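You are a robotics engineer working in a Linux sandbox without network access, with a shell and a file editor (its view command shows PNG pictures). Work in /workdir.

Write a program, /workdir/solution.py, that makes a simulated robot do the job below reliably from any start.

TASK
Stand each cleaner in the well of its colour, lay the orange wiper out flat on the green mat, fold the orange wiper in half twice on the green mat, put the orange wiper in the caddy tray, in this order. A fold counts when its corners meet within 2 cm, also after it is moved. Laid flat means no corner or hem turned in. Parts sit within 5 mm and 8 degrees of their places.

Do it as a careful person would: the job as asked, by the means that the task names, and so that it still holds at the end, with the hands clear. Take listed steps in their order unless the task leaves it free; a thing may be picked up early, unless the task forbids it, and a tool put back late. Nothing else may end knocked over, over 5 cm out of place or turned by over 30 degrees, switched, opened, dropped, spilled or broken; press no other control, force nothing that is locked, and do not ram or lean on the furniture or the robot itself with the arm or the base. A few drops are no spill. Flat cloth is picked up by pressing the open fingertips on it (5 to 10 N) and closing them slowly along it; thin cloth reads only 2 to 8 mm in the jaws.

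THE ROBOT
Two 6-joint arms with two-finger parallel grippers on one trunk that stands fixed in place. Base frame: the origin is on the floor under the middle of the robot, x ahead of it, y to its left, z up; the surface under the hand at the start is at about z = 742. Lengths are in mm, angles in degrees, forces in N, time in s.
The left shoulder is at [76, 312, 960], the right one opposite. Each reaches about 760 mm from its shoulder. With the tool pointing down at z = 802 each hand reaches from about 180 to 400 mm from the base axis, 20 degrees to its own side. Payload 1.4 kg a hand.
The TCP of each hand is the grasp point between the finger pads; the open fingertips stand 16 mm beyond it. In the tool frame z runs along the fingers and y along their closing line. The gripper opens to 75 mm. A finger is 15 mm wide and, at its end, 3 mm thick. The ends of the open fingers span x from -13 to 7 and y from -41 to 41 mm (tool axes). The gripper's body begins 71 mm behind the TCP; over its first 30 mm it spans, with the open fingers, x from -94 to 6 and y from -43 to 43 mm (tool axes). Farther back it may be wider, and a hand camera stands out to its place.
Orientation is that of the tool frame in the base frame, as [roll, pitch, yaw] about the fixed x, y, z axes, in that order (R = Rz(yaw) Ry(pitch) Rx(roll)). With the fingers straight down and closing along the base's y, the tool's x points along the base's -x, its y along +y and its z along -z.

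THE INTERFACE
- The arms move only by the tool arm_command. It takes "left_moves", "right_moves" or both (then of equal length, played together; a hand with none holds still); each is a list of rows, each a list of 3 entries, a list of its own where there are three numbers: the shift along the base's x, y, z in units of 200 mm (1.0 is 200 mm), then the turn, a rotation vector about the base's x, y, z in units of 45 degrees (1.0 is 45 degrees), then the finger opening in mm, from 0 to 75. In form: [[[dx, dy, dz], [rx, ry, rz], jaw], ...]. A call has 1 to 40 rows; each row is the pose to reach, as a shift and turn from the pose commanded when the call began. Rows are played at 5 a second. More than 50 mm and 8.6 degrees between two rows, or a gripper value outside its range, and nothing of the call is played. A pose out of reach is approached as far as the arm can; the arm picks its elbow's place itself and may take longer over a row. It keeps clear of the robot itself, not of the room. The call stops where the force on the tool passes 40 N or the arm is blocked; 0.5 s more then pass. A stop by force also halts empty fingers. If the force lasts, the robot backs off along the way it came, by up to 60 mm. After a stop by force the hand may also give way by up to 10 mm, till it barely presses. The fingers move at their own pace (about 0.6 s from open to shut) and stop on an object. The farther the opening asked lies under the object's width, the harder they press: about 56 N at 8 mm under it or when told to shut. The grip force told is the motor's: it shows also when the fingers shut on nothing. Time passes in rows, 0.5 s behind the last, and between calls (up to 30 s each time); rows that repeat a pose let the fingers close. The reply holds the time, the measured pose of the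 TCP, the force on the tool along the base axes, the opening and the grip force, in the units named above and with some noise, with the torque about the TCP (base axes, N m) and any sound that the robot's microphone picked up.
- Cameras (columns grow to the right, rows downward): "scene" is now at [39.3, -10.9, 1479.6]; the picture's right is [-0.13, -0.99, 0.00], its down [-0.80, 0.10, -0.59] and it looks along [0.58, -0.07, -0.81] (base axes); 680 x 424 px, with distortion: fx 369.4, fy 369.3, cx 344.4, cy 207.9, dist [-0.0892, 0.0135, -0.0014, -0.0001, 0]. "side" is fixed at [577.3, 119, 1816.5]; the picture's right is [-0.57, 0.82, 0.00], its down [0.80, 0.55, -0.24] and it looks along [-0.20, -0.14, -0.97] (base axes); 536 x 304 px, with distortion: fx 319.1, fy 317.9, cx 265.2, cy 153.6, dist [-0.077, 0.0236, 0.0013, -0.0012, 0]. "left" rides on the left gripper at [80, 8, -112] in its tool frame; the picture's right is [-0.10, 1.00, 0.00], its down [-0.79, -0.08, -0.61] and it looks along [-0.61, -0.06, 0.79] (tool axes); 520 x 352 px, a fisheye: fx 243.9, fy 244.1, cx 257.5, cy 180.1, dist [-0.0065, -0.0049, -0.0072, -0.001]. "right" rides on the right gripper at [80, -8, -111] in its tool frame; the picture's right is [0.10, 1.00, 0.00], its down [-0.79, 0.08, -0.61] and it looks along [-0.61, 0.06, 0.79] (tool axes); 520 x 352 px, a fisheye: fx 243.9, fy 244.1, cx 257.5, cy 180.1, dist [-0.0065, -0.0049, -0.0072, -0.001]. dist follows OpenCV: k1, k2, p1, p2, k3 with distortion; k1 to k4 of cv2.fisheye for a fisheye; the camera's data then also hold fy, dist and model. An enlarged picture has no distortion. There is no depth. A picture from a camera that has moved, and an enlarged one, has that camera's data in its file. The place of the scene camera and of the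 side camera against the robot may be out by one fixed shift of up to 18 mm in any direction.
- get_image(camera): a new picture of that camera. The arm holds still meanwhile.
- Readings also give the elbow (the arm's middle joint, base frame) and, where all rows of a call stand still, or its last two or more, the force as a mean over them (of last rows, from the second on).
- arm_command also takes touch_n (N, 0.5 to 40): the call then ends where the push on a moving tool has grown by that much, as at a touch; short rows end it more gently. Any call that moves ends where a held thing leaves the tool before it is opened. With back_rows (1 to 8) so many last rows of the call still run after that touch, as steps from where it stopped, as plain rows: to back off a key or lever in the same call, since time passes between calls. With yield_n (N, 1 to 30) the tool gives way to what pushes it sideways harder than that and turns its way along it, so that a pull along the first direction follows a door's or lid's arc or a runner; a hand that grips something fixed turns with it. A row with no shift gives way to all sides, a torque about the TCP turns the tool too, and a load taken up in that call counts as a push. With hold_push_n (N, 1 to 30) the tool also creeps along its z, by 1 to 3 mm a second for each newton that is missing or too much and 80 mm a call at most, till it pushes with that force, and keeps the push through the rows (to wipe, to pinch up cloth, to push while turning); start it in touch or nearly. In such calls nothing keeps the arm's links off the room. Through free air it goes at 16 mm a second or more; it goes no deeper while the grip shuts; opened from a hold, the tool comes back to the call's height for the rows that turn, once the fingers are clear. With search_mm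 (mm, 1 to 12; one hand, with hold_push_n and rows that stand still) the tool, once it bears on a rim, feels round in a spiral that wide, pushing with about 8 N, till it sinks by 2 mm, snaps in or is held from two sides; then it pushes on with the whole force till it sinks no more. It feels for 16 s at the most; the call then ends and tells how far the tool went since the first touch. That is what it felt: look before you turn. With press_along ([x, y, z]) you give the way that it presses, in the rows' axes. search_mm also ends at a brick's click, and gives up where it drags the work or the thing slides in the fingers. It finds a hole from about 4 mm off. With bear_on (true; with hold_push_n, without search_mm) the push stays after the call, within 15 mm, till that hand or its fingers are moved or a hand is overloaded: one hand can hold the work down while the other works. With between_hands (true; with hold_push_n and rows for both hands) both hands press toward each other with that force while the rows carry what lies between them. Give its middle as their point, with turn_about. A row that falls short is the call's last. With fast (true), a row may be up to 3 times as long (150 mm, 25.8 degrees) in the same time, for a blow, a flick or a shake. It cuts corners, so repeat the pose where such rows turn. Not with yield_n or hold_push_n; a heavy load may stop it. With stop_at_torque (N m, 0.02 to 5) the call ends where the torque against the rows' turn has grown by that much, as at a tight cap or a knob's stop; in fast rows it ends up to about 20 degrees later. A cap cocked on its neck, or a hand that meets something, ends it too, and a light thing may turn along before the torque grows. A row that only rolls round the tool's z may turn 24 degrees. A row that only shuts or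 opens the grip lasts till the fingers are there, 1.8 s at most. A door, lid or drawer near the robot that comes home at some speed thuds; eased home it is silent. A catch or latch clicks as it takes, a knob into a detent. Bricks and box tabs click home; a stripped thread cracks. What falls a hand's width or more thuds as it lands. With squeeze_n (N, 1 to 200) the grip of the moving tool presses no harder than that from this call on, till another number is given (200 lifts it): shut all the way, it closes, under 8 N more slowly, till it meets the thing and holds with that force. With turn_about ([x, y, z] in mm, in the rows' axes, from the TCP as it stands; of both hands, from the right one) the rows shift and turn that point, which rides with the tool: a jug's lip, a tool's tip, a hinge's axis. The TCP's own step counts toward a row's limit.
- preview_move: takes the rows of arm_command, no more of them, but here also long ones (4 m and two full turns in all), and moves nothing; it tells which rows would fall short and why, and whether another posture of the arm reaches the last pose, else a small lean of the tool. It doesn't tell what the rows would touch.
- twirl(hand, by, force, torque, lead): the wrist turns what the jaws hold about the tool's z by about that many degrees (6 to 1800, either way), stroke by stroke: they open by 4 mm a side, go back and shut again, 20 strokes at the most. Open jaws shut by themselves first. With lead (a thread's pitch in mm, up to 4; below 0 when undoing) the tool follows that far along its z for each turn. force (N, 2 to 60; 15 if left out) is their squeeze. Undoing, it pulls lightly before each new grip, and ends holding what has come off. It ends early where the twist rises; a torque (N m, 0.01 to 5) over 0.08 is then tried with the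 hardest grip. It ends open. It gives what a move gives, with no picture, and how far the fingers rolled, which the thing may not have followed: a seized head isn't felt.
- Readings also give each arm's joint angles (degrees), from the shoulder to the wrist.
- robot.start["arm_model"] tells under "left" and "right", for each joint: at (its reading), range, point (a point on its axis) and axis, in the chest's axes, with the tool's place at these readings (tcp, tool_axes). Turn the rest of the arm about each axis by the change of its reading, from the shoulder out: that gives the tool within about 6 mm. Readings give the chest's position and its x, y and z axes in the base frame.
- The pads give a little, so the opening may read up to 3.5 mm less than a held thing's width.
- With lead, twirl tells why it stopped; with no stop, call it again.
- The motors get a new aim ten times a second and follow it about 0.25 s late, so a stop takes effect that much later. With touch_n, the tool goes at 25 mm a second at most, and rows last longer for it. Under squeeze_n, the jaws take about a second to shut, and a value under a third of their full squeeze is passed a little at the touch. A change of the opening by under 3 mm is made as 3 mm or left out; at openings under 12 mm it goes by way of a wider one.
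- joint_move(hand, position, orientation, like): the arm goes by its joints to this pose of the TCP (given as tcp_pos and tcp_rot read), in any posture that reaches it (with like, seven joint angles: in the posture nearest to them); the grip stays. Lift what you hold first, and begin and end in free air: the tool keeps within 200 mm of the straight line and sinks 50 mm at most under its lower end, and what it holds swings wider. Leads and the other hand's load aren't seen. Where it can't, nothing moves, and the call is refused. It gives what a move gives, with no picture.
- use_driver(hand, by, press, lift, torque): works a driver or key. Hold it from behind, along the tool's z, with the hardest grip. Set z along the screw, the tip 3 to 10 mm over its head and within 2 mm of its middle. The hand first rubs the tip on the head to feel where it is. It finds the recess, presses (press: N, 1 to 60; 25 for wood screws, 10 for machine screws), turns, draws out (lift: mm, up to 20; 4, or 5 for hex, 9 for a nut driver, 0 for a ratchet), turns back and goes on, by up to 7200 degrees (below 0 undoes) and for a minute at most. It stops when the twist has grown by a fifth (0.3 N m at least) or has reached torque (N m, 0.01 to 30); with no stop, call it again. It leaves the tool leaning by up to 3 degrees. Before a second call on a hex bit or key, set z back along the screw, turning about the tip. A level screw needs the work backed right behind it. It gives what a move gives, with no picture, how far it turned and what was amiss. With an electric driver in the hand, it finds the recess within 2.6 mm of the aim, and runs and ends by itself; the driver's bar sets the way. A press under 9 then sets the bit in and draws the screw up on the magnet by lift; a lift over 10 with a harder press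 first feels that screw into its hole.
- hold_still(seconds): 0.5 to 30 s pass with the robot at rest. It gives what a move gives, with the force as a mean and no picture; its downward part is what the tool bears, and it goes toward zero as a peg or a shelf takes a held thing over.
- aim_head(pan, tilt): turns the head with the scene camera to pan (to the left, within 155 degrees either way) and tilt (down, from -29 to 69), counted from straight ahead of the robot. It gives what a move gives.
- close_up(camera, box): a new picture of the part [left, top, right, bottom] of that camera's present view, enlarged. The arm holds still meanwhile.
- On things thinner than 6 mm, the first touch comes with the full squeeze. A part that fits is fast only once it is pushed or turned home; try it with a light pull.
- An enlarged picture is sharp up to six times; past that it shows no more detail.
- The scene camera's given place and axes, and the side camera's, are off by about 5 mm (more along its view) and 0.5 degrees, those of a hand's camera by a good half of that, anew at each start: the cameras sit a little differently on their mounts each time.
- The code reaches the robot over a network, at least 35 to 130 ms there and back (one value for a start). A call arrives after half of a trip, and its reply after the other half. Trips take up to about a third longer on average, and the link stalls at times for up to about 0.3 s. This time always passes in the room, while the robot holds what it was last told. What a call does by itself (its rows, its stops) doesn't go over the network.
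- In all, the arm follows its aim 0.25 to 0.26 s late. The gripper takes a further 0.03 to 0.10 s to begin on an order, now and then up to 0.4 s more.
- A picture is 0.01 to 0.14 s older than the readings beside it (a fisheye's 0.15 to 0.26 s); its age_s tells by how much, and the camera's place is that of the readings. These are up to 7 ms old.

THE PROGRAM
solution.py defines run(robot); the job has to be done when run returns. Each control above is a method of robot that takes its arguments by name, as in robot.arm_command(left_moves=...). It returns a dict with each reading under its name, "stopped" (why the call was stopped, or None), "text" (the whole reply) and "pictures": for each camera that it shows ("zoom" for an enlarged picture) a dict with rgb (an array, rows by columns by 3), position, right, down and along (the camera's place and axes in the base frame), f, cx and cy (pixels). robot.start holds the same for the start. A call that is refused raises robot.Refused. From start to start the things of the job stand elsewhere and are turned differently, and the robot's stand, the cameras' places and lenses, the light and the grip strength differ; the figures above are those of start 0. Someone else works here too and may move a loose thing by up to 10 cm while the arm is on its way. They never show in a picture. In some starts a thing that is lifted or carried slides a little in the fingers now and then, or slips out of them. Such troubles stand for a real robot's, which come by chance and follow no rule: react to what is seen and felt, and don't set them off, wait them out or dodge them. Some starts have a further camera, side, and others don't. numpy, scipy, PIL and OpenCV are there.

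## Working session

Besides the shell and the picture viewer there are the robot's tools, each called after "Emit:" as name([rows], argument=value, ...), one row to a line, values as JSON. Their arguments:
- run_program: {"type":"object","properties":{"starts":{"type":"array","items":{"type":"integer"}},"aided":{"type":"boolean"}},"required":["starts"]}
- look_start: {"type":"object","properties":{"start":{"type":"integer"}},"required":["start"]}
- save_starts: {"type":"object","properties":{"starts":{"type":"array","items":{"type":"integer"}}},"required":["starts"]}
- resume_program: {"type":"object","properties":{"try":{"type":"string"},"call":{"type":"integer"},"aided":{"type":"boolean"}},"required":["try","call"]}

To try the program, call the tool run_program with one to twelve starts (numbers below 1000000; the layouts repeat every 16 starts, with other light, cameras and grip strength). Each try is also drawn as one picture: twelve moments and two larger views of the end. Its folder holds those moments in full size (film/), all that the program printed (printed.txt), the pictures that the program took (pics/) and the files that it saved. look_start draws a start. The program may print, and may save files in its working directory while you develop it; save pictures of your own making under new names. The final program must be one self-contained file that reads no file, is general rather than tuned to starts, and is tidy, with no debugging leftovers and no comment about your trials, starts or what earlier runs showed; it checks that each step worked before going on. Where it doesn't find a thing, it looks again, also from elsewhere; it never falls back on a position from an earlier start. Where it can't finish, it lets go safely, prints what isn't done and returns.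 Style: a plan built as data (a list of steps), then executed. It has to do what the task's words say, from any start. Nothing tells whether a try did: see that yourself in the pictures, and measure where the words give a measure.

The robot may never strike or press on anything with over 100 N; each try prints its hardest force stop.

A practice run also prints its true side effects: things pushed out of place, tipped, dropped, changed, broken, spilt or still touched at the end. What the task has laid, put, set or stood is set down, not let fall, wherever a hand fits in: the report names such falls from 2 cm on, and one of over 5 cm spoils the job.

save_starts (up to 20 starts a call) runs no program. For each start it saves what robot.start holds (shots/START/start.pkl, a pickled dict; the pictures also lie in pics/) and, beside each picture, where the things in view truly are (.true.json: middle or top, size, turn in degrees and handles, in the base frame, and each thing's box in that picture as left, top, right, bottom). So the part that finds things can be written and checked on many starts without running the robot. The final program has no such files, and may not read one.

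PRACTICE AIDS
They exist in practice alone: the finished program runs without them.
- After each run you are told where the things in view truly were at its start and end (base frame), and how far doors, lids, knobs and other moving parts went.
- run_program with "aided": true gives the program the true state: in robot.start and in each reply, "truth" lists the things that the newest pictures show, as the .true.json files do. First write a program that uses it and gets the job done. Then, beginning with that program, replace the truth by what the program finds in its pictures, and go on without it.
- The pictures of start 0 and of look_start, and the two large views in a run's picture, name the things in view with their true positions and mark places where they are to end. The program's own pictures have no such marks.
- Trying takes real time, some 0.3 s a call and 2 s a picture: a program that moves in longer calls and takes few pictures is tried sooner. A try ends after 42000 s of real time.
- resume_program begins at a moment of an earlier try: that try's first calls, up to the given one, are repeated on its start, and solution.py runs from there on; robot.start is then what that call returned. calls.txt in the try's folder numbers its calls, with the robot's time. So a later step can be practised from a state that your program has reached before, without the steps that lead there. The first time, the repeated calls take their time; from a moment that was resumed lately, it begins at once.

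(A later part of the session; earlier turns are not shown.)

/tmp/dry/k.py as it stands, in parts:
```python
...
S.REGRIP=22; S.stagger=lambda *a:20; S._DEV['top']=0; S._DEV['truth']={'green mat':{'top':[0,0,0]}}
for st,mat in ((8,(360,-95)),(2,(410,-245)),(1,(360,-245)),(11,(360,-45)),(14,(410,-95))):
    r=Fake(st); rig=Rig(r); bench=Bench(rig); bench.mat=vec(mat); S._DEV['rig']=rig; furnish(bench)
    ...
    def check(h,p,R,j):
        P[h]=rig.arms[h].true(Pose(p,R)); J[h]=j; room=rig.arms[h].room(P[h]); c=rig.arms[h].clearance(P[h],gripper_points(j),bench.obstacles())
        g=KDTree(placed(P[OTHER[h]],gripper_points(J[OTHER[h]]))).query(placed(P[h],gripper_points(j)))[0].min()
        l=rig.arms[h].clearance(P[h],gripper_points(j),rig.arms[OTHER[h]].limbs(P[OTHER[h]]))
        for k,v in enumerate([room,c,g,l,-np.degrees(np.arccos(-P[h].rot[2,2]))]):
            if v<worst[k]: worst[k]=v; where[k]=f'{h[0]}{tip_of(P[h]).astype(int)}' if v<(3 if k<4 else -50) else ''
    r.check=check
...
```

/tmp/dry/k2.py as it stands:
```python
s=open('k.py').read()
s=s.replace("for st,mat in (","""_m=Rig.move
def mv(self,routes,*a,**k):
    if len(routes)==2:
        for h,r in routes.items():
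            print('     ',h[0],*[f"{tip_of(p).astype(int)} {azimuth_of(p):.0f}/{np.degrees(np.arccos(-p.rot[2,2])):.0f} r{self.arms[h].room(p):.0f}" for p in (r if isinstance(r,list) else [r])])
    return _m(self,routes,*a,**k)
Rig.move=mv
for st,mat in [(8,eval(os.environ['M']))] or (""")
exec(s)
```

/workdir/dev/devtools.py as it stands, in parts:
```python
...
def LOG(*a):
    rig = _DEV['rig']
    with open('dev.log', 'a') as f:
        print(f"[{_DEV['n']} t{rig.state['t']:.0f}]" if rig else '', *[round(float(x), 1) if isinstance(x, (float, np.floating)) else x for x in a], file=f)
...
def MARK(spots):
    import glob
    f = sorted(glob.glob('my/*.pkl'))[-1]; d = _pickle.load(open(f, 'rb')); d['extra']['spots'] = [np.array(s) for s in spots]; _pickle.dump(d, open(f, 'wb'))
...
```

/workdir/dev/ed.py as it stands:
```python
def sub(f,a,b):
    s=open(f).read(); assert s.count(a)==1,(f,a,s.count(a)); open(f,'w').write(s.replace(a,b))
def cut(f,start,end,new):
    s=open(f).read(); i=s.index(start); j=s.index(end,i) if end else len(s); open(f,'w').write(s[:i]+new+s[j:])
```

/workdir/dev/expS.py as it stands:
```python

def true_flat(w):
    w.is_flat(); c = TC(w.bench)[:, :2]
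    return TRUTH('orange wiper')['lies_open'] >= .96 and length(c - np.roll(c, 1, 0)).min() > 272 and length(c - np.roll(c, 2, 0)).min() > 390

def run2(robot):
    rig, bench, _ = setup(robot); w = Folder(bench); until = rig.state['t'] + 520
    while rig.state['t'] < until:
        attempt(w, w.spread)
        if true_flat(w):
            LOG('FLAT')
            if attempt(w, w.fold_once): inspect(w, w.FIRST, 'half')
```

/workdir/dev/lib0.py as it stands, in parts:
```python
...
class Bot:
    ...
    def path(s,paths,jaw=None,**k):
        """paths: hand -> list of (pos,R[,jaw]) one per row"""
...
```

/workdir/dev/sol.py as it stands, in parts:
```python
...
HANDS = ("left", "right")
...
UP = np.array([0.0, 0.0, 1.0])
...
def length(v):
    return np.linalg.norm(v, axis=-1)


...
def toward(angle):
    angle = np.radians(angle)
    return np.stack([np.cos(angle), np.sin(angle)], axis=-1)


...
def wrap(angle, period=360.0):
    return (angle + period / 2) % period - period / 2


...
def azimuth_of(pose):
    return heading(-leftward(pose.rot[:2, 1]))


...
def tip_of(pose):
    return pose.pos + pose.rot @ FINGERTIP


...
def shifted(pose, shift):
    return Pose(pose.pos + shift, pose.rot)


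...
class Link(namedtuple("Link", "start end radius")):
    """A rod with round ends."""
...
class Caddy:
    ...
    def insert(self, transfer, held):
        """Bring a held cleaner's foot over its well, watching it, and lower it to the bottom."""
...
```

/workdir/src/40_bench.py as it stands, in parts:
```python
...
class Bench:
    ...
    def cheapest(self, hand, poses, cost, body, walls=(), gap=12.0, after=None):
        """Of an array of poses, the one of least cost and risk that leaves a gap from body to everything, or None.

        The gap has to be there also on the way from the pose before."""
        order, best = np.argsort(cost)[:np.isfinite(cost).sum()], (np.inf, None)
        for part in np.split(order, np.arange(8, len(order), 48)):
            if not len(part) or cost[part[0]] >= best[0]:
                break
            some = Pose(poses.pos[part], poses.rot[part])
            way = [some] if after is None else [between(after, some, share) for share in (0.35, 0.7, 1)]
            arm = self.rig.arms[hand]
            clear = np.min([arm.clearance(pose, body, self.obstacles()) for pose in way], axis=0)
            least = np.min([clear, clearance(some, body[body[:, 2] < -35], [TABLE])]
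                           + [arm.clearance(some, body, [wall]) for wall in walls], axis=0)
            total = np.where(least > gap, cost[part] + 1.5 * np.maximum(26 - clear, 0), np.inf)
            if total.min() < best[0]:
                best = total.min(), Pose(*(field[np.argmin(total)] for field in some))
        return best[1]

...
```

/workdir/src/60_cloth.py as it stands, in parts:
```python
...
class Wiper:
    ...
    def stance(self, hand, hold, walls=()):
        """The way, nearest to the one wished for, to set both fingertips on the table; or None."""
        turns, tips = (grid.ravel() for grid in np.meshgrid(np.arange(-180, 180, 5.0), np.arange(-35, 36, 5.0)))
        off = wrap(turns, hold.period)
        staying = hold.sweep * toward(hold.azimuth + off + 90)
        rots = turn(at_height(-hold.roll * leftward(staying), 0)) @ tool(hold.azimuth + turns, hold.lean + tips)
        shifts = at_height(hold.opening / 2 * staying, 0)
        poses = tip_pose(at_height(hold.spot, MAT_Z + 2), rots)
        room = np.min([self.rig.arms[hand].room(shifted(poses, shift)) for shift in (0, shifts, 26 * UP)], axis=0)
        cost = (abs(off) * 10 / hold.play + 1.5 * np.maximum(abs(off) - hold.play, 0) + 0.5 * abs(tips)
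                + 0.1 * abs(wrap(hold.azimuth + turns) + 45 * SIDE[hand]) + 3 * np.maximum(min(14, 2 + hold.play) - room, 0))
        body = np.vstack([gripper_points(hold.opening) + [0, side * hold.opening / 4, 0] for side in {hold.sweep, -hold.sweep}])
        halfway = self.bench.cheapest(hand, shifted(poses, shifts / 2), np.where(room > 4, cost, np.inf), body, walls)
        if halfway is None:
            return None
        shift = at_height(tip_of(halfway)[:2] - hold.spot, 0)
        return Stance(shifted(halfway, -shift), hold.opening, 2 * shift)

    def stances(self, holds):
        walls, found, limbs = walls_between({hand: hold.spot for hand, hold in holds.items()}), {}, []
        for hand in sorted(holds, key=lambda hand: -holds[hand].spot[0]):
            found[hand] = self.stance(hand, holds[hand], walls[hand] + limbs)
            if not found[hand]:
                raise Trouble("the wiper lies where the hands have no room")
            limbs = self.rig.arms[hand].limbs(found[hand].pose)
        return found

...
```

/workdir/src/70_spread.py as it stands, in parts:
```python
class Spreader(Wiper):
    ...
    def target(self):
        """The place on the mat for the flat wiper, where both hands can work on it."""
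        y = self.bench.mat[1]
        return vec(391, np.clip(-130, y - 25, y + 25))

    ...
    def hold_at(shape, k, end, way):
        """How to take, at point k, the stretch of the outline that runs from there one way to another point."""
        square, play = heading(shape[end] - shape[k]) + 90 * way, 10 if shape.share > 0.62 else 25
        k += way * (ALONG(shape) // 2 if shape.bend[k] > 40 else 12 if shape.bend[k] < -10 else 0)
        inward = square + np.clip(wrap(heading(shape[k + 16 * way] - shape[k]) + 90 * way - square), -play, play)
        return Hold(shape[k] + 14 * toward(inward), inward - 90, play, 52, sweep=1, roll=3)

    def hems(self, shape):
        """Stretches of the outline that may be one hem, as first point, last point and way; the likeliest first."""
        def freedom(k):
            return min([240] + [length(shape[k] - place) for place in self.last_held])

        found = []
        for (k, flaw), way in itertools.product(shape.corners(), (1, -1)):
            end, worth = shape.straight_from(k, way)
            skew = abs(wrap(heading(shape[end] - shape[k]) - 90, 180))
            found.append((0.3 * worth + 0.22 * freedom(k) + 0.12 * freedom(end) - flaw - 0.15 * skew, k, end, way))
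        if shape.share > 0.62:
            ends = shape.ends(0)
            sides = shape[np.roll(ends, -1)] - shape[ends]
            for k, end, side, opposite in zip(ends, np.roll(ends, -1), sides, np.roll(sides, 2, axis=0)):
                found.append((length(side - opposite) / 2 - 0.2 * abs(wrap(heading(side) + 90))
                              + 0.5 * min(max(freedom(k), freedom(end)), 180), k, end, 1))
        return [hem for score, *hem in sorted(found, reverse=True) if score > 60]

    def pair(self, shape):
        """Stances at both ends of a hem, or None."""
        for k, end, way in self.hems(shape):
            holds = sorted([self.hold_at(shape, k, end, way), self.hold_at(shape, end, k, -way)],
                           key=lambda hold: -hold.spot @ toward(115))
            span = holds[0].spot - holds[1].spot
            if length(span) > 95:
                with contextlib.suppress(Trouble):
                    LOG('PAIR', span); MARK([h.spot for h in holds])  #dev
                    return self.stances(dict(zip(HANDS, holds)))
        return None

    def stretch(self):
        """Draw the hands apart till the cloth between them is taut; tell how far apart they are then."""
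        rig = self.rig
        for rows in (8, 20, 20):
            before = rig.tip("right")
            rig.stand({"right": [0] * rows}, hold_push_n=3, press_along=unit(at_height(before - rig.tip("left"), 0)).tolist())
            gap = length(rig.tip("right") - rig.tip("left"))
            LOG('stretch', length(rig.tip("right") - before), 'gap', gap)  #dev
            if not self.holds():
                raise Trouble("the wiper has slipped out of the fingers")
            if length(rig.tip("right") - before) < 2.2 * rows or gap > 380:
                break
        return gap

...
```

```bash
cd /workdir && python - <<'E'
import sys; sys.path.insert(0,'dev')
from ed import *
sub('src/60_cloth.py','for shift in (0, shifts, 26 * UP)]','for shift in (0, shifts + 26 * UP, 26 * UP)]')
f='src/70_spread.py'
sub(f,'return [hem for score, *hem in sorted(found, reverse=True) if score > 60]','return sorted(found, reverse=True)')
sub(f,'as first point, last point and way; the likeliest first','as worth, first point, last point and way; the best first')
cut(f,'    def pair(self','    def stretch(','''    def pair(self, shape):
        """Stances at both ends of a hem that the hands can get at squarely, or None."""
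        best = 45, None
        for worth, k, end, way in self.hems(shape):
            holds = dict(zip(HANDS, sorted([self.hold_at(shape, k, end, way), self.hold_at(shape, end, k, -way)],
                                           key=lambda hold: -hold.spot @ toward(115))))
            if worth > best[0] and length(holds["left"].spot - holds["right"].spot) > 95:
                with contextlib.suppress(Trouble):
                    stances = self.stances(holds)
                    worth -= sum(0.6 * max(abs(wrap(azimuth_of(stances[hand].pose) - hold.azimuth, 180)) - hold.play, 0)
                                 for hand, hold in holds.items())
                    if worth > best[0]:
                        best = worth, stances
        if best[1]: LOG('PAIR', best[0]); MARK([tip_of(s.pose)[:2] for s in best[1].values()])  #dev
        return best[1]

''')
E
./build.sh dev/devtools.py dev/setup.py dev/expQ.py dev/expS.py; cd /tmp/dry; sed -i 's/if v<(3 if k<4 else -50)/if v<(3,12,3,3,-50)[k]/' k.py; M=410,-245 python k2.py lay2 | grep -v "^      r";  M=360,-245 python k2.py lay2 | grep -v "^      r"; python k.py lay3
```

```text
(410, -245)
      l [ 259 -106  757] -90/3 r32
      l [ 284 -106  824] -90/1 r15 [ 284 -106  862] -90/5 r13 [ 299 -106  921] -89/10 r11 [ 314 -107  980] -87/21 r18 [ 330 -107 1040] -85/28 r13
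      l [ 267 -107 1027] -86/24 r14 [ 205 -107 1015] -86/21 r13
      l [ 227 -107 1001] -86/20 r16 [ 250 -107  988] -86/21 r20 [ 297 -107  948] -87/14 r13 [ 344 -107  907] -88/13 r15 [ 391 -107  867] -88/18 r24 [ 438 -107  827] -88/24 r29 [ 485 -107  787] -86/32 r23 [ 499 -107  756] -73/37 r27
      l [ 521 -107  753] -66/43 r18 [ 545 -107  752] -45/39 r13 [ 545 -107  792] -34/56 r27
   lay2 34 s cpu 4 room/clear/gap/limb/tilt [  9   5  32   8 -56]  l[ 542 -107  752]   l[541 -67 842]
(360, -245)
      l [ 259 -106  757] -90/3 r32
      l [ 284 -106  824] -90/1 r15 [ 284 -106  862] -90/5 r13 [ 299 -106  921] -89/10 r11 [ 314 -107  980] -87/21 r18 [ 330 -107 1040] -85/28 r13
      l [ 267 -107 1027] -86/24 r14 [ 205 -107 1015] -86/21 r13
      l [ 227 -107 1001] -86/20 r16 [ 250 -107  988] -86/21 r20 [ 297 -107  948] -87/14 r13 [ 344 -107  907] -88/13 r15 [ 391 -107  867] -88/18 r24 [ 438 -107  827] -88/24 r29 [ 485 -107  787] -99/31 r18 [ 499 -107  756] -96/33 r27
      l [ 521 -107  753] -91/28 r10 [ 545 -107  752] -92/33 r15 [ 545 -107  792] -92/33 r11
   lay2 34 s cpu 4 room/clear/gap/limb/tilt [  9  10  44   8 -33]  l[ 464 -107  804]   
(360, -95)
   lay3 35 s cpu 5 room/clear/gap/limb/tilt [ 12  23  25  33 -29]     
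(410, -245)
   lay3 38 s cpu 5 room/clear/gap/limb/tilt [  4  16  25  50 -44]     
(360, -245)
   lay3 37 s cpu 5 room/clear/gap/limb/tilt [  4  10  25  50 -40]  l[ 463 -119  807]   
(360, -45)
   lay3 35 s cpu 5 room/clear/gap/limb/tilt [  9  25  25 -36 -42]    l[ 301 -157  787] 
(410, -95)
   lay3 36 s cpu 5 room/clear/gap/limb/tilt [ 12  10  25  33 -31]  l[488 -19 780]   
```

```bash
cd /workdir && python - <<'E'
import sys; sys.path.insert(0,'dev')
from ed import *
sub('src/60_cloth.py','''            limbs = self.rig.arms[hand].limbs(found[hand].pose)
''','''            pose, _, shift = found[hand]
            limbs = [Link(start - lift, end - lift, radius) for lift in (0 * UP, shift + 30 * UP)
                     for start, end, radius in self.rig.arms[hand].limbs(shifted(pose, lift))]
''')
sub('src/70_spread.py','y - 25, y + 25','y - 25, y + 8')
sub('src/40_bench.py','(0.35, 0.7, 1)','(0.3, 0.55, 0.8, 1)')
E
./build.sh dev/devtools.py dev/setup.py dev/expQ.py dev/expS.py; cd /tmp/dry; sed -i 's/(hem,8)/(hem,9)/; s/(14,(410,-95)))/(14,(410,-95)),(5,(410,-145)))/' k.py; python k.py lay2 lay3 fold1 fold2
```

```text
(360, -95)
   lay2 32 s cpu 4 room/clear/gap/limb/tilt [  8  24  39   6 -21]     
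   lay3 35 s cpu 5 room/clear/gap/limb/tilt [ 12  23  25  33 -29]     
   fold1 31 s cpu 4 room/clear/gap/limb/tilt [  7  25  42 -18 -35]    r[ 521 -153  768] 
   fold2 48 s cpu 8 room/clear/gap/limb/tilt [  6   9   3 -41 -40]  l[ 252 -133  837] l[404 -55 781] l[404 -73 769] 
(410, -245)
   lay2 35 s cpu 4 room/clear/gap/limb/tilt [  8   7  39   3 -44]  l[ 536 -124  752]   
   lay3 41 s cpu 6 room/clear/gap/limb/tilt [  6  13  25  50 -44]     
   fold1 31 s cpu 4 room/clear/gap/limb/tilt [  9  16  50 -15 -47]    r[ 521 -199  768] 
   fold2 48 s cpu 9 room/clear/gap/limb/tilt [  4  12   2  -3 -40]  l[367 -69 758] r[ 360 -244  777] l[ 404 -125  769] 
(360, -245)
   lay2 35 s cpu 4 room/clear/gap/limb/tilt [  8  18  42   3 -35]     
   lay3 41 s cpu 6 room/clear/gap/limb/tilt [  6  16  25  50 -40]     
   fold1 32 s cpu 5 room/clear/gap/limb/tilt [  6  13  48 -15 -40]    r[ 520 -201  768] 
the wiper lies where the hands have no room
   fold2 10 s cpu 1 room/clear/gap/limb/tilt [15 99 99 99  0]    r[ 520 -201  768] 
(360, -45)
   lay2 32 s cpu 4 room/clear/gap/limb/tilt [  9  24  37  11 -21]     
   lay3 34 s cpu 6 room/clear/gap/limb/tilt [  9  23  24  21 -30]     
   fold1 31 s cpu 5 room/clear/gap/limb/tilt [  7  25  42 -19 -35]    r[ 521 -132  768] 
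   fold2 48 s cpu 9 room/clear/gap/limb/tilt [  6   9   4 -41 -40]  l[ 252 -133  837]  l[404 -53 769] 
(410, -95)
   lay2 32 s cpu 4 room/clear/gap/limb/tilt [ 10  24  39   6 -21]     
   lay3 36 s cpu 6 room/clear/gap/limb/tilt [  9  10  25  33 -31]  l[486 -20 782]   
   fold1 31 s cpu 3 room/clear/gap/limb/tilt [  7  22  39 -21 -35]    r[ 521 -154  768] 
   fold2 48 s cpu 8 room/clear/gap/limb/tilt [  6   9   3 -41 -40]  l[ 252 -133  837] l[404 -55 781] l[404 -73 769] 
(410, -145)
   lay2 34 s cpu 4 room/clear/gap/limb/tilt [  9  18  31   9 -23]     
   lay3 36 s cpu 6 room/clear/gap/limb/tilt [ 10  15  25  38 -34]     
   fold1 31 s cpu 3 room/clear/gap/limb/tilt [  7  22  39 -21 -35]    r[ 521 -154  768] 
the wiper lies where the hands have no room
   fold2 10 s cpu 0 room/clear/gap/limb/tilt [15 99 99 99  0]    r[ 521 -154  768] 
```

Emit:
run_program(starts=[48,49,50,51,52,53,54,56,57,59,61,62], aided=true)

```text
start 48: the program ran to its end; ended at 578 s after 237 calls; force stops 0; side effects: none; picture: runs/055_start48/film.png
truly, at the start (base frame, mm): contact cleaner can middle [615.0, 213.0, 802.0], turned 18.0 degrees; alcohol bottle middle [652.0, 84.0, 790.0], turned 108.0 degrees; swab tube middle [548.0, 140.0, 785.0], turned -62.0 degrees; grease pen middle [538.0, 192.0, 795.0], turned -80.0 degrees; orange wiper middle [439.0, -210.0, 762.0], its own corners [[526.0, -153.0, 743.0], [497.0, -240.0, 743.0], [386.0, -220.0, 743.0], [422.0, -129.0, 752.0]], 26% lying open; green mat top [410.0, -145.0, 742.0], turned 90.0 degrees; caddy tray top [344.0, 180.0, 744.0], turned 90.0 degrees; cleaning caddy middle [375.0, 180.0, 759.0], turned -90.0 degrees; black lead middle [344.0, 381.0, 743.0]; black plug middle [472.0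, 357.0, 746.0], turned -90.0 degrees; black plug middle [472.0, 405.0, 746.0], turned -90.0 degrees; blue plug middle [472.0, 459.0, 746.0], turned -90.0 degrees; blue lead middle [344.0, 483.0, 743.0]; blue plug middle [472.0, 507.0, 746.0], turned -90.0 degrees; brown plug middle [472.0, 561.0, 746.0], turned -90.0 degrees
truly, at the end (base frame, mm): contact cleaner can middle [615.0, 213.0, 802.0], turned 18.0 degrees; alcohol bottle middle [652.0, 84.0, 790.0], turned 108.0 degrees; swab tube middle [548.0, 140.0, 785.0], turned -62.0 degrees; grease pen middle [538.0, 192.0, 795.0], turned -80.0 degrees; orange wiper middle [477.0, -118.0, 746.0], its own corners [[537.0, 35.0, 743.0], [546.0, -239.0, 751.0], [533.0, -267.0, 758.0], [497.0, -7.0, 767.0]], 50% lying open; green mat top [410.0, -145.0, 742.0], turned 90.0 degrees; caddy tray top [344.0, 180.0, 744.0], turned 90.0 degrees; blue lead middle [344.0, 483.0, 743.0]; brown lead middle [344.0, 585.0, 743.0]; black lead middle [344.0, 381.0, 743.0]; blue plug middle [472.0, 507.0, 746.0], turned -90.0 degrees; blue plug middle [472.0, 459.0, 746.0], turned -90.0 degrees; blue work t-shirt middle [424.0, -666.0, 786.0], its own corners (two of the hem, then the upper outer ends) [[522.0, -709.0, 742.0], [490.0, -690.0, 741.0], [520.0, -626.0, 770.0], [520.0, -641.0, 744.0]], the middle of its top edge [365.0, -645.0, 819.0], 12% lying open; brown plug middle [472.0, 561.0, 746.0], turned -90.0 degrees; black plug middle [472.0, 405.0, 746.0], turned -90.0 degrees; brown plug middle [472.0, 609.0, 746.0], turned -90.0 degrees

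start 49: the program ran to its end; ended at 599 s after 240 calls; force stops 0; side effects: none; picture: runs/055_start49/film.png
truly, at the start (base frame, mm): contact cleaner can middle [619.0, -45.0, 802.0], turned 47.0 degrees; alcohol bottle middle [634.0, 82.0, 790.0], turned 151.0 degrees; swab tube middle [627.0, -135.0, 785.0], turned 178.0 degrees; grease pen middle [486.0, 128.0, 795.0], turned -60.0 degrees; orange wiper middle [339.0, -208.0, 759.0], its own corners [[448.0, -200.0, 746.0], [380.0, -253.0, 743.0], [254.0, -195.0, 745.0], [343.0, -118.0, 757.0]], 27% lying open; green mat top [360.0, -245.0, 742.0], turned 90.0 degrees; caddy tray top [294.0, 80.0, 744.0], turned 90.0 degrees; blue lead middle [294.0, 383.0, 743.0]; brown lead middle [294.0, 485.0, 743.0]; blue plug middle [422.0, 407.0, 746.0], turned -90.0 degrees; brown plug middle [422.0, 461.0, 746.0], turned -90.0 degrees; black lead middle [294.0, 281.0, 743.0]; blue plug middle [422.0, 359.0, 746.0], turned -90.0 degrees; brown plug middle [422.0, 509.0, 746.0], turned -90.0 degrees; black plug middle [422.0, 305.0, 746.0], turned -90.0 degrees; black plug middle [422.0, 257.0, 746.0], turned -90.0 degrees
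truly, at the end (base frame, mm): contact cleaner can middle [619.0, -45.0, 802.0], turned 47.0 degrees; alcohol bottle middle [634.0, 82.0, 790.0], turned 151.0 degrees; swab tube middle [627.0, -135.0, 785.0], turned 178.0 degrees; grease pen middle [486.0, 128.0, 795.0], turned -60.0 degrees; orange wiper middle [351.0, -209.0, 752.0], its own corners [[299.0, -380.0, 747.0], [353.0, -214.0, 749.0], [382.0, -35.0, 741.0], [400.0, -294.0, 757.0]], 43% lying open; green mat top [360.0, -245.0, 742.0], turned 90.0 degrees; caddy tray top [294.0, 80.0, 744.0], turned 90.0 degrees; brown lead middle [294.0, 485.0, 743.0]; blue lead middle [294.0, 383.0, 743.0]; brown plug middle [422.0, 509.0, 746.0], turned -90.0 degrees; brown plug middle [422.0, 461.0, 746.0], turned -90.0 degrees; blue plug middle [422.0, 407.0, 746.0], turned -90.0 degrees; blue plug middle [422.0, 359.0, 746.0], turned -90.0 degrees; black lead middle [294.0, 281.0, 743.0]; black plug middle [422.0, 305.0, 746.0], turned -90.0 degrees; blue work t-shirt middle [374.0, -766.0, 786.0], its own corners (two of the hem, then the upper outer ends) [[472.0, -809.0, 742.0], [440.0, -790.0, 741.0], [470.0, -726.0, 770.0], [470.0, -741.0, 744.0]], the middle of its top edge [315.0, -745.0, 819.0], 12% lying open

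start 50: the program ran to its end; ended at 606 s after 271 calls; force stops 0; side effects: none; picture: runs/055_start50/film.png
truly, at the start (base frame, mm): contact cleaner can middle [621.0, 71.0, 802.0], turned 49.0 degrees; alcohol bottle middle [662.0, -186.0, 790.0], turned -121.0 degrees; swab tube middle [610.0, -21.0, 785.0], turned -82.0 degrees; grease pen middle [540.0, 108.0, 795.0], turned -113.0 degrees; orange wiper middle [430.0, -224.0, 759.0], its own corners [[546.0, -219.0, 745.0], [480.0, -278.0, 743.0], [341.0, -205.0, 744.0], [394.0, -110.0, 752.0]], 30% lying open; green mat top [410.0, -245.0, 742.0], turned 90.0 degrees; caddy tray top [344.0, 80.0, 744.0], turned 90.0 degrees; blue lead middle [344.0, 383.0, 743.0]; brown lead middle [344.0, 485.0, 743.0]; black lead middle [344.0, 281.0, 743.0]; blue plug middle [472.0, 407.0, 746.0], turned -90.0 degrees; brown plug middle [472.0, 461.0, 746.0], turned -90.0 degrees; blue plug middle [472.0, 359.0, 746.0], turned -90.0 degrees; brown plug middle [472.0, 509.0, 746.0], turned -90.0 degrees; black plug middle [472.0, 305.0, 746.0], turned -90.0 degrees; black plug middle [472.0, 257.0, 746.0], turned -90.0 degrees
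truly, at the end (base frame, mm): contact cleaner can middle [621.0, 71.0, 802.0], turned 49.0 degrees; alcohol bottle middle [662.0, -186.0, 790.0], turned -121.0 degrees; swab tube middle [610.0, -21.0, 785.0], turned -82.0 degrees; grease pen middle [540.0, 108.0, 795.0], turned -113.0 degrees; orange wiper middle [429.0, -239.0, 746.0], its own corners [[289.0, -376.0, 753.0], [543.0, -347.0, 744.0], [553.0, -103.0, 774.0], [312.0, -123.0, 763.0]], 83% lying open; green mat top [410.0, -245.0, 742.0], turned 90.0 degrees; caddy tray top [344.0, 80.0, 744.0], turned 90.0 degrees; brown lead middle [344.0, 485.0, 743.0]; blue lead middle [344.0, 383.0, 743.0]; brown plug middle [472.0, 509.0, 746.0], turned -90.0 degrees; brown plug middle [472.0, 461.0, 746.0], turned -90.0 degrees; blue plug middle [472.0, 407.0, 746.0], turned -90.0 degrees; blue plug middle [472.0, 359.0, 746.0], turned -90.0 degrees; black lead middle [344.0, 281.0, 743.0]; black plug middle [472.0, 305.0, 746.0], turned -90.0 degrees; blue work t-shirt middle [424.0, -766.0, 786.0], its own corners (two of the hem, then the upper outer ends) [[522.0, -809.0, 742.0], [490.0, -790.0, 741.0], [520.0, -726.0, 770.0], [520.0, -741.0, 744.0]], the middle of its top edge [365.0, -745.0, 819.0], 12% lying open

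start 51: the program ran to its end; ended at 578 s after 239 calls; force stops 0; side effects: none; picture: runs/055_start51/film.png
truly, at the start (base frame, mm): contact cleaner can middle [503.0, 42.0, 802.0], turned 78.0 degrees; alcohol bottle middle [603.0, 73.0, 790.0], turned 135.0 degrees; swab tube middle [517.0, 159.0, 785.0], turned -176.0 degrees; grease pen middle [502.0, 112.0, 795.0], turned -76.0 degrees; orange wiper middle [415.0, -214.0, 759.0], its own corners [[509.0, -150.0, 743.0], [477.0, -241.0, 743.0], [357.0, -245.0, 743.0], [383.0, -133.0, 766.0]], 29% lying open; green mat top [360.0, -195.0, 742.0], turned 90.0 degrees; caddy tray top [294.0, 130.0, 744.0], turned 90.0 degrees; blue lead middle [294.0, 433.0, 743.0]; brown lead middle [294.0, 535.0, 743.0]; black lead middle [294.0, 331.0, 743.0]; blue plug middle [422.0, 457.0, 746.0], turned -90.0 degrees; blue plug middle [422.0, 409.0, 746.0], turned -90.0 degrees; brown plug middle [422.0, 511.0, 746.0], turned -90.0 degrees; black plug middle [422.0, 355.0, 746.0], turned -90.0 degrees; brown plug middle [422.0, 559.0, 746.0], turned -90.0 degrees; black plug middle [422.0, 307.0, 746.0], turned -90.0 degrees
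truly, at the end (base frame, mm): contact cleaner can middle [503.0, 42.0, 802.0], turned 78.0 degrees; alcohol bottle middle [603.0, 73.0, 790.0], turned 135.0 degrees; swab tube middle [517.0, 159.0, 785.0], turned -176.0 degrees; grease pen middle [502.0, 112.0, 795.0], turned -76.0 degrees; orange wiper middle [411.0, -172.0, 746.0], its own corners [[553.0, -65.0, 777.0], [291.0, -14.0, 743.0], [255.0, -300.0, 743.0], [528.0, -323.0, 759.0]], 91% lying open; green mat top [360.0, -195.0, 742.0], turned 90.0 degrees; caddy tray top [294.0, 130.0, 744.0], turned 90.0 degrees; brown lead middle [294.0, 535.0, 743.0]; blue lead middle [294.0, 433.0, 743.0]; brown plug middle [422.0, 511.0, 746.0], turned -90.0 degrees; blue plug middle [422.0, 457.0, 746.0], turned -90.0 degrees; brown plug middle [422.0, 559.0, 746.0], turned -90.0 degrees; blue plug middle [422.0, 409.0, 746.0], turned -90.0 degrees; black lead middle [294.0, 331.0, 743.0]; black plug middle [422.0, 355.0, 746.0], turned -90.0 degrees; blue work t-shirt middle [374.0, -716.0, 786.0], its own corners (two of the hem, then the upper outer ends) [[472.0, -759.0, 742.0], [440.0, -740.0, 741.0], [470.0, -676.0, 770.0], [470.0, -691.0, 744.0]], the middle of its top edge [315.0, -695.0, 819.0], 12% lying open

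start 52: the program ran to its end; ended at 563 s after 232 calls; force stops 0; side effects: none; picture: runs/055_start52/film.png
truly, at the start (base frame, mm): contact cleaner can middle [597.0, 49.0, 802.0], turned 171.0 degrees; alcohol bottle middle [563.0, 124.0, 790.0], turned -55.0 degrees; swab tube middle [652.0, 206.0, 785.0], turned 133.0 degrees; grease pen middle [546.0, 229.0, 795.0], turned -71.0 degrees; orange wiper middle [374.0, -259.0, 764.0], its own corners [[440.0, -171.0, 743.0], [433.0, -275.0, 743.0], [349.0, -303.0, 743.0], [384.0, -199.0, 774.0]], 25% lying open; green mat top [360.0, -195.0, 742.0], turned 90.0 degrees; caddy tray top [294.0, 130.0, 744.0], turned 90.0 degrees; blue lead middle [294.0, 433.0, 743.0]; brown lead middle [294.0, 535.0, 743.0]; black lead middle [294.0, 331.0, 743.0]; blue plug middle [422.0, 457.0, 746.0], turned -90.0 degrees; blue plug middle [422.0, 409.0, 746.0], turned -90.0 degrees; brown plug middle [422.0, 511.0, 746.0], turned -90.0 degrees; black plug middle [422.0, 355.0, 746.0], turned -90.0 degrees; brown plug middle [422.0, 559.0, 746.0], turned -90.0 degrees; black plug middle [422.0, 307.0, 746.0], turned -90.0 degrees
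truly, at the end (base frame, mm): contact cleaner can middle [597.0, 49.0, 802.0], turned 171.0 degrees; alcohol bottle middle [563.0, 124.0, 790.0], turned -55.0 degrees; swab tube middle [652.0, 206.0, 785.0], turned 133.0 degrees; grease pen middle [546.0, 229.0, 795.0], turned -71.0 degrees; orange wiper middle [414.0, -172.0, 746.0], its own corners [[534.0, -78.0, 773.0], [293.0, -30.0, 743.0], [265.0, -302.0, 743.0], [518.0, -294.0, 753.0]], 90% lying open; green mat top [360.0, -195.0, 742.0], turned 90.0 degrees; caddy tray top [294.0, 130.0, 744.0], turned 90.0 degrees; brown lead middle [294.0, 535.0, 743.0]; blue lead middle [294.0, 433.0, 743.0]; brown plug middle [422.0, 511.0, 746.0], turned -90.0 degrees; blue plug middle [422.0, 457.0, 746.0], turned -90.0 degrees; brown plug middle [422.0, 559.0, 746.0], turned -90.0 degrees; blue plug middle [422.0, 409.0, 746.0], turned -90.0 degrees; black lead middle [294.0, 331.0, 743.0]; black plug middle [422.0, 355.0, 746.0], turned -90.0 degrees; blue work t-shirt middle [374.0, -716.0, 786.0], its own corners (two of the hem, then the upper outer ends) [[472.0, -759.0, 742.0], [440.0, -740.0, 741.0], [470.0, -676.0, 770.0], [470.0, -691.0, 744.0]], the middle of its top edge [315.0, -695.0, 819.0], 12% lying open

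start 53: the program ran to its end; ended at 609 s after 251 calls; force stops 0; side effects: none; picture: runs/055_start53/film.png
truly, at the start (base frame, mm): contact cleaner can middle [640.0, 17.0, 802.0], turned 154.0 degrees; alcohol bottle middle [683.0, 239.0, 790.0], turned -113.0 degrees; swab tube middle [545.0, 164.0, 785.0], turned 22.0 degrees; grease pen middle [657.0, 170.0, 795.0], turned -68.0 degrees; orange wiper middle [361.0, -152.0, 758.0], its own corners [[442.0, -71.0, 743.0], [426.0, -159.0, 743.0], [303.0, -197.0, 743.0], [318.0, -79.0, 757.0]], 27% lying open; green mat top [410.0, -145.0, 742.0], turned 90.0 degrees; caddy tray top [344.0, 180.0, 744.0], turned 90.0 degrees; blue lead middle [344.0, 483.0, 743.0]; black lead middle [344.0, 381.0, 743.0]; brown lead middle [344.0, 585.0, 743.0]; blue plug middle [472.0, 459.0, 746.0], turned -90.0 degrees; blue plug middle [472.0, 507.0, 746.0], turned -90.0 degrees; black plug middle [472.0, 405.0, 746.0], turned -90.0 degrees; brown plug middle [472.0, 561.0, 746.0], turned -90.0 degrees; black plug middle [472.0, 357.0, 746.0], turned -90.0 degrees; brown plug middle [472.0, 609.0, 746.0], turned -90.0 degrees
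truly, at the end (base frame, mm): contact cleaner can middle [640.0, 17.0, 802.0], turned 154.0 degrees; alcohol bottle middle [683.0, 239.0, 790.0], turned -113.0 degrees; swab tube middle [545.0, 164.0, 785.0], turned 22.0 degrees; grease pen middle [657.0, 170.0, 795.0], turned -68.0 degrees; orange wiper middle [404.0, -115.0, 746.0], its own corners [[519.0, -270.0, 759.0], [247.0, -224.0, 766.0], [279.0, 24.0, 743.0], [561.0, 0.0, 767.0]], 92% lying open; green mat top [410.0, -145.0, 742.0], turned 90.0 degrees; caddy tray top [344.0, 180.0, 744.0], turned 90.0 degrees; blue lead middle [344.0, 483.0, 743.0]; brown lead middle [344.0, 585.0, 743.0]; black lead middle [344.0, 381.0, 743.0]; blue plug middle [472.0, 507.0, 746.0], turned -90.0 degrees; blue plug middle [472.0, 459.0, 746.0], turned -90.0 degrees; brown plug middle [472.0, 561.0, 746.0], turned -90.0 degrees; blue work t-shirt middle [424.0, -666.0, 786.0], its own corners (two of the hem, then the upper outer ends) [[522.0, -709.0, 742.0], [490.0, -690.0, 741.0], [520.0, -626.0, 770.0], [520.0, -641.0, 744.0]], the middle of its top edge [365.0, -645.0, 819.0], 12% lying open; black plug middle [472.0, 405.0, 746.0], turned -90.0 degrees; brown plug middle [472.0, 609.0, 746.0], turned -90.0 degrees

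start 54: the program ran to its end; ended at 596 s after 264 calls; force stops 0; side effects: none; picture: runs/055_start54/film.png
truly, at the start (base frame, mm): contact cleaner can middle [587.0, 210.0, 802.0], turned 2.0 degrees; alcohol bottle middle [613.0, 109.0, 790.0], turned 24.0 degrees; swab tube middle [500.0, 162.0, 785.0], turned -124.0 degrees; grease pen middle [533.0, 257.0, 795.0], turned -83.0 degrees; orange wiper middle [363.0, -131.0, 758.0], its own corners [[467.0, -79.0, 747.0], [430.0, -154.0, 743.0], [305.0, -154.0, 743.0], [248.0, -85.0, 743.0]], 30% lying open; green mat top [360.0, -145.0, 742.0], turned 90.0 degrees; caddy tray top [294.0, 180.0, 744.0], turned 90.0 degrees; cleaning caddy middle [325.0, 180.0, 759.0], turned -90.0 degrees; black plug middle [422.0, 357.0, 746.0], turned -90.0 degrees; black lead middle [294.0, 381.0, 743.0]; black plug middle [422.0, 405.0, 746.0], turned -90.0 degrees; blue plug middle [422.0, 459.0, 746.0], turned -90.0 degrees; blue lead middle [294.0, 483.0, 743.0]; blue plug middle [422.0, 507.0, 746.0], turned -90.0 degrees; brown plug middle [422.0, 561.0, 746.0], turned -90.0 degrees; brown lead middle [294.0, 585.0, 743.0]
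truly, at the end (base frame, mm): contact cleaner can middle [587.0, 210.0, 802.0], turned 2.0 degrees; alcohol bottle middle [613.0, 109.0, 790.0], turned 24.0 degrees; swab tube middle [500.0, 162.0, 785.0], turned -124.0 degrees; grease pen middle [533.0, 257.0, 795.0], turned -83.0 degrees; orange wiper middle [469.0, -142.0, 748.0], its own corners [[443.0, -298.0, 747.0], [419.0, -27.0, 751.0], [388.0, 18.0, 743.0], [400.0, -275.0, 743.0]], 51% lying open; green mat top [360.0, -145.0, 742.0], turned 90.0 degrees; caddy tray top [294.0, 180.0, 744.0], turned 90.0 degrees; blue lead middle [294.0, 483.0, 743.0]; brown lead middle [294.0, 585.0, 743.0]; black lead middle [294.0, 381.0, 743.0]; blue plug middle [422.0, 507.0, 746.0], turned -90.0 degrees; blue plug middle [422.0, 459.0, 746.0], turned -90.0 degrees; brown plug middle [422.0, 561.0, 746.0], turned -90.0 degrees; blue work t-shirt middle [374.0, -666.0, 786.0], its own corners (two of the hem, then the upper outer ends) [[473.0, -709.0, 742.0], [440.0, -690.0, 741.0], [471.0, -626.0, 770.0], [470.0, -641.0, 744.0]], the middle of its top edge [315.0, -645.0, 819.0], 12% lying open; black plug middle [422.0, 405.0, 746.0], turned -90.0 degrees; brown plug middle [422.0, 609.0, 746.0], turned -90.0 degrees

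start 56: the program ran to its end; ended at 599 s after 260 calls; force stops 0; side effects: none; picture: runs/055_start56/film.png
truly, at the start (base frame, mm): contact cleaner can middle [688.0, 130.0, 802.0], turned 134.0 degrees; alcohol bottle middle [607.0, 211.0, 790.0], turned -26.0 degrees; swab tube middle [502.0, 162.0, 785.0], turned -116.0 degrees; grease pen middle [617.0, 310.0, 795.0], turned -88.0 degrees; orange wiper middle [334.0, -63.0, 764.0], its own corners [[382.0, 26.0, 750.0], [389.0, -71.0, 743.0], [308.0, -124.0, 743.0], [319.0, 15.0, 789.0]], 21% lying open; green mat top [360.0, -95.0, 742.0], turned 90.0 degrees; caddy tray top [294.0, 230.0, 744.0], turned 90.0 degrees; blue lead middle [294.0, 533.0, 743.0]; black lead middle [294.0, 431.0, 743.0]; brown lead middle [294.0, 635.0, 743.0]; blue plug middle [422.0, 509.0, 746.0], turned -90.0 degrees; black plug middle [422.0, 455.0, 746.0], turned -90.0 degrees; blue plug middle [422.0, 557.0, 746.0], turned -90.0 degrees; black plug middle [422.0, 407.0, 746.0], turned -90.0 degrees; brown plug middle [422.0, 611.0, 746.0], turned -90.0 degrees; brown plug middle [422.0, 659.0, 746.0], turned -90.0 degrees
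truly, at the end (base frame, mm): contact cleaner can middle [688.0, 130.0, 802.0], turned 134.0 degrees; alcohol bottle middle [607.0, 211.0, 790.0], turned -26.0 degrees; swab tube middle [502.0, 162.0, 785.0], turned -116.0 degrees; grease pen middle [617.0, 310.0, 795.0], turned -88.0 degrees; orange wiper middle [395.0, -129.0, 745.0], its own corners [[517.0, 2.0, 770.0], [529.0, -256.0, 755.0], [249.0, -269.0, 744.0], [264.0, 24.0, 743.0]], 89% lying open; green mat top [360.0, -95.0, 742.0], turned 90.0 degrees; caddy tray top [294.0, 230.0, 744.0], turned 90.0 degrees; blue lead middle [294.0, 533.0, 743.0]; black lead middle [294.0, 431.0, 743.0]; blue work t-shirt middle [374.0, -616.0, 786.0], its own corners (two of the hem, then the upper outer ends) [[472.0, -659.0, 742.0], [440.0, -640.0, 741.0], [470.0, -576.0, 770.0], [470.0, -591.0, 744.0]], the middle of its top edge [315.0, -595.0, 819.0], 12% lying open; blue plug middle [422.0, 509.0, 746.0], turned -90.0 degrees; black plug middle [422.0, 455.0, 746.0], turned -90.0 degrees; blue plug middle [422.0, 557.0, 746.0], turned -90.0 degrees; brown lead middle [294.0, 635.0, 743.0]; black plug middle [422.0, 407.0, 746.0], turned -90.0 degrees; brown plug middle [422.0, 611.0, 746.0], turned -90.0 degrees

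start 57: the program ran to its end; ended at 580 s after 264 calls; force stops 0; side effects: none; picture: runs/055_start57/film.png
truly, at the start (base frame, mm): contact cleaner can middle [624.0, 85.0, 802.0], turned 12.0 degrees; alcohol bottle middle [555.0, 56.0, 790.0], turned 8.0 degrees; swab tube middle [574.0, 169.0, 785.0], turned -34.0 degrees; grease pen middle [667.0, 160.0, 795.0], turned -120.0 degrees; orange wiper middle [423.0, -177.0, 762.0], its own corners [[484.0, -103.0, 751.0], [480.0, -197.0, 743.0], [365.0, -209.0, 743.0], [421.0, -99.0, 752.0]], 22% lying open; green mat top [410.0, -195.0, 742.0], turned 90.0 degrees; caddy tray top [344.0, 130.0, 744.0], turned 90.0 degrees; blue lead middle [344.0, 433.0, 743.0]; brown lead middle [344.0, 535.0, 743.0]; black lead middle [344.0, 331.0, 743.0]; blue plug middle [472.0, 457.0, 746.0], turned -90.0 degrees; blue plug middle [472.0, 409.0, 746.0], turned -90.0 degrees; brown plug middle [472.0, 511.0, 746.0], turned -90.0 degrees; black plug middle [472.0, 355.0, 746.0], turned -90.0 degrees; brown plug middle [472.0, 559.0, 746.0], turned -90.0 degrees; black plug middle [472.0, 307.0, 746.0], turned -90.0 degrees
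truly, at the end (base frame, mm): contact cleaner can middle [624.0, 85.0, 802.0], turned 12.0 degrees; alcohol bottle middle [555.0, 56.0, 790.0], turned 8.0 degrees; swab tube middle [574.0, 169.0, 785.0], turned -34.0 degrees; grease pen middle [667.0, 160.0, 795.0], turned -120.0 degrees; orange wiper middle [480.0, -186.0, 746.0], its own corners [[438.0, -30.0, 757.0], [400.0, -314.0, 743.0], [435.0, -337.0, 743.0], [411.0, -55.0, 743.0]], 51% lying open; green mat top [410.0, -195.0, 742.0], turned 90.0 degrees; caddy tray top [344.0, 130.0, 744.0], turned 90.0 degrees; brown lead middle [344.0, 535.0, 743.0]; blue lead middle [344.0, 433.0, 743.0]; black lead middle [344.0, 331.0, 743.0]; brown plug middle [472.0, 511.0, 746.0], turned -90.0 degrees; blue plug middle [472.0, 457.0, 746.0], turned -90.0 degrees; brown plug middle [472.0, 559.0, 746.0], turned -90.0 degrees; blue plug middle [472.0, 409.0, 746.0], turned -90.0 degrees; black plug middle [472.0, 355.0, 746.0], turned -90.0 degrees; blue work t-shirt middle [424.0, -716.0, 786.0], its own corners (two of the hem, then the upper outer ends) [[522.0, -759.0, 742.0], [490.0, -740.0, 741.0], [520.0, -676.0, 770.0], [520.0, -691.0, 744.0]], the middle of its top edge [365.0, -695.0, 819.0], 12% lying open

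start 59: the program ran to its end; ended at 578 s after 266 calls; force stops 0; side effects: none; picture: runs/055_start59/film.png
truly, at the start (base frame, mm): contact cleaner can middle [611.0, 264.0, 802.0], turned -97.0 degrees; alcohol bottle middle [505.0, 226.0, 790.0], turned -3.0 degrees; swab tube middle [613.0, 140.0, 785.0], turned 56.0 degrees; grease pen middle [596.0, 348.0, 795.0], turned -112.0 degrees; orange wiper middle [417.0, -51.0, 760.0], its own corners [[508.0, -3.0, 756.0], [471.0, -86.0, 743.0], [354.0, -55.0, 743.0], [382.0, 34.0, 744.0]], 23% lying open; green mat top [360.0, -45.0, 742.0], turned 90.0 degrees; caddy tray top [294.0, 280.0, 744.0], turned 90.0 degrees; cleaning caddy middle [325.0, 280.0, 759.0], turned -90.0 degrees; black plug middle [422.0, 457.0, 746.0], turned -90.0 degrees; black lead middle [294.0, 481.0, 743.0]; black plug middle [422.0, 505.0, 746.0], turned -90.0 degrees; blue plug middle [422.0, 559.0, 746.0], turned -90.0 degrees; blue lead middle [294.0, 583.0, 743.0]; blue plug middle [422.0, 607.0, 746.0], turned -90.0 degrees; brown plug middle [422.0, 661.0, 746.0], turned -90.0 degrees
truly, at the end (base frame, mm): contact cleaner can middle [611.0, 264.0, 802.0], turned -97.0 degrees; alcohol bottle middle [505.0, 226.0, 790.0], turned -3.0 degrees; swab tube middle [613.0, 140.0, 785.0], turned 56.0 degrees; grease pen middle [596.0, 348.0, 795.0], turned -112.0 degrees; orange wiper middle [394.0, -56.0, 746.0], its own corners [[247.0, 91.0, 743.0], [533.0, 77.0, 758.0], [540.0, -197.0, 757.0], [273.0, -185.0, 743.0]], 88% lying open; green mat top [360.0, -45.0, 742.0], turned 90.0 degrees; caddy tray top [294.0, 280.0, 744.0], turned 90.0 degrees; blue work t-shirt middle [374.0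, -566.0, 786.0], its own corners (two of the hem, then the upper outer ends) [[472.0, -609.0, 742.0], [440.0, -590.0, 741.0], [471.0, -526.0, 770.0], [470.0, -541.0, 744.0]], the middle of its top edge [315.0, -545.0, 819.0], 12% lying open; black lead middle [294.0, 481.0, 743.0]; blue lead middle [294.0, 583.0, 743.0]; black plug middle [422.0, 505.0, 746.0], turned -90.0 degrees; black plug middle [422.0, 457.0, 746.0], turned -90.0 degrees; blue plug middle [422.0, 559.0, 746.0], turned -90.0 degrees; blue plug middle [422.0, 607.0, 746.0], turned -90.0 degrees; brown lead middle [294.0, 685.0, 743.0]; cleaning caddy middle [325.0, 280.0, 759.0], turned -90.0 degrees

start 61: the program ran to its end; ended at 602 s after 270 calls; force stops 0; side effects: none; picture: runs/055_start61/film.png
truly, at the start (base frame, mm): contact cleaner can middle [674.0, 68.0, 802.0], turned -38.0 degrees; alcohol bottle middle [613.0, 152.0, 790.0], turned 20.0 degrees; swab tube middle [512.0, 53.0, 785.0], turned 20.0 degrees; grease pen middle [504.0, 214.0, 795.0], turned -81.0 degrees; orange wiper middle [313.0, -187.0, 757.0], its own corners [[402.0, -110.0, 745.0], [382.0, -196.0, 743.0], [289.0, -248.0, 743.0], [199.0, -129.0, 743.0]], 36% lying open; green mat top [360.0, -195.0, 742.0], turned 90.0 degrees; caddy tray top [294.0, 130.0, 744.0], turned 90.0 degrees; blue lead middle [294.0, 433.0, 743.0]; brown lead middle [294.0, 535.0, 743.0]; black lead middle [294.0, 331.0, 743.0]; blue plug middle [422.0, 457.0, 746.0], turned -90.0 degrees; blue plug middle [422.0, 409.0, 746.0], turned -90.0 degrees; brown plug middle [422.0, 511.0, 746.0], turned -90.0 degrees; black plug middle [422.0, 355.0, 746.0], turned -90.0 degrees; brown plug middle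 [422.0, 559.0, 746.0], turned -90.0 degrees; black plug middle [422.0, 307.0, 746.0], turned -90.0 degrees
truly, at the end (base frame, mm): contact cleaner can middle [674.0, 68.0, 802.0], turned -38.0 degrees; alcohol bottle middle [613.0, 152.0, 790.0], turned 20.0 degrees; swab tube middle [512.0, 53.0, 785.0], turned 20.0 degrees; grease pen middle [504.0, 214.0, 795.0], turned -81.0 degrees; orange wiper middle [409.0, -185.0, 747.0], its own corners [[528.0, -86.0, 749.0], [522.0, -280.0, 762.0], [271.0, -331.0, 743.0], [297.0, -47.0, 743.0]], 79% lying open; green mat top [360.0, -195.0, 742.0], turned 90.0 degrees; caddy tray top [294.0, 130.0, 744.0], turned 90.0 degrees; brown lead middle [294.0, 535.0, 743.0]; blue lead middle [294.0, 433.0, 743.0]; brown plug middle [422.0, 511.0, 746.0], turned -90.0 degrees; blue plug middle [422.0, 457.0, 746.0], turned -90.0 degrees; brown plug middle [422.0, 559.0, 746.0], turned -90.0 degrees; blue plug middle [422.0, 409.0, 746.0], turned -90.0 degrees; black lead middle [294.0, 331.0, 743.0]; black plug middle [422.0, 355.0, 746.0], turned -90.0 degrees; blue work t-shirt middle [374.0, -716.0, 786.0], its own corners (two of the hem, then the upper outer ends) [[472.0, -759.0, 742.0], [440.0, -740.0, 741.0], [470.0, -676.0, 770.0], [470.0, -691.0, 744.0]], the middle of its top edge [315.0, -695.0, 819.0], 12% lying open

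start 62: the program ran to its end; ended at 581 s after 264 calls; force stops 0; side effects: none; picture: runs/055_start62/film.png
truly, at the start (base frame, mm): contact cleaner can middle [682.0, 131.0, 802.0], turned 47.0 degrees; alcohol bottle middle [740.0, 215.0, 790.0], turned 22.0 degrees; swab tube middle [551.0, 196.0, 785.0], turned 41.0 degrees; grease pen middle [540.0, 322.0, 795.0], turned -89.0 degrees; orange wiper middle [376.0, -100.0, 767.0], its own corners [[460.0, -80.0, 743.0], [405.0, -141.0, 743.0], [326.0, -117.0, 778.0], [401.0, -23.0, 752.0]], 18% lying open; green mat top [410.0, -95.0, 742.0], turned 90.0 degrees; caddy tray top [344.0, 230.0, 744.0], turned 90.0 degrees; cleaning caddy middle [375.0, 230.0, 759.0], turned -90.0 degrees; black lead middle [344.0, 431.0, 743.0]; black plug middle [472.0, 407.0, 746.0], turned -90.0 degrees; black plug middle [472.0, 455.0, 746.0], turned -90.0 degrees; blue lead middle [344.0, 533.0, 743.0]; blue plug middle [472.0, 509.0, 746.0], turned -90.0 degrees; blue plug middle [472.0, 557.0, 746.0], turned -90.0 degrees
truly, at the end (base frame, mm): contact cleaner can middle [682.0, 131.0, 802.0], turned 47.0 degrees; alcohol bottle middle [740.0, 215.0, 790.0], turned 22.0 degrees; swab tube middle [551.0, 196.0, 785.0], turned 41.0 degrees; grease pen middle [540.0, 322.0, 795.0], turned -89.0 degrees; orange wiper middle [472.0, -117.0, 746.0], its own corners [[449.0, -289.0, 742.0], [413.0, -28.0, 744.0], [405.0, 48.0, 748.0], [394.0, -246.0, 753.0]], 52% lying open; green mat top [410.0, -95.0, 742.0], turned 90.0 degrees; caddy tray top [344.0, 230.0, 744.0], turned 90.0 degrees; blue lead middle [344.0, 533.0, 743.0]; black lead middle [344.0, 431.0, 743.0]; blue work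 t-shirt middle [424.0, -616.0, 786.0], its own corners (two of the hem, then the upper outer ends) [[522.0, -659.0, 742.0], [490.0, -640.0, 741.0], [521.0, -576.0, 770.0], [520.0, -590.0, 744.0]], the middle of its top edge [365.0, -595.0, 819.0], 12% lying open; brown lead middle [344.0, 635.0, 743.0]; blue plug middle [472.0, 509.0, 746.0], turned -90.0 degrees; black plug middle [472.0, 455.0, 746.0], turned -90.0 degrees; blue plug middle [472.0, 557.0, 746.0], turned -90.0 degrees; black plug middle [472.0, 407.0, 746.0], turned -90.0 degrees; brown plug middle [472.0, 611.0, 746.0], turned -90.0 degrees
```

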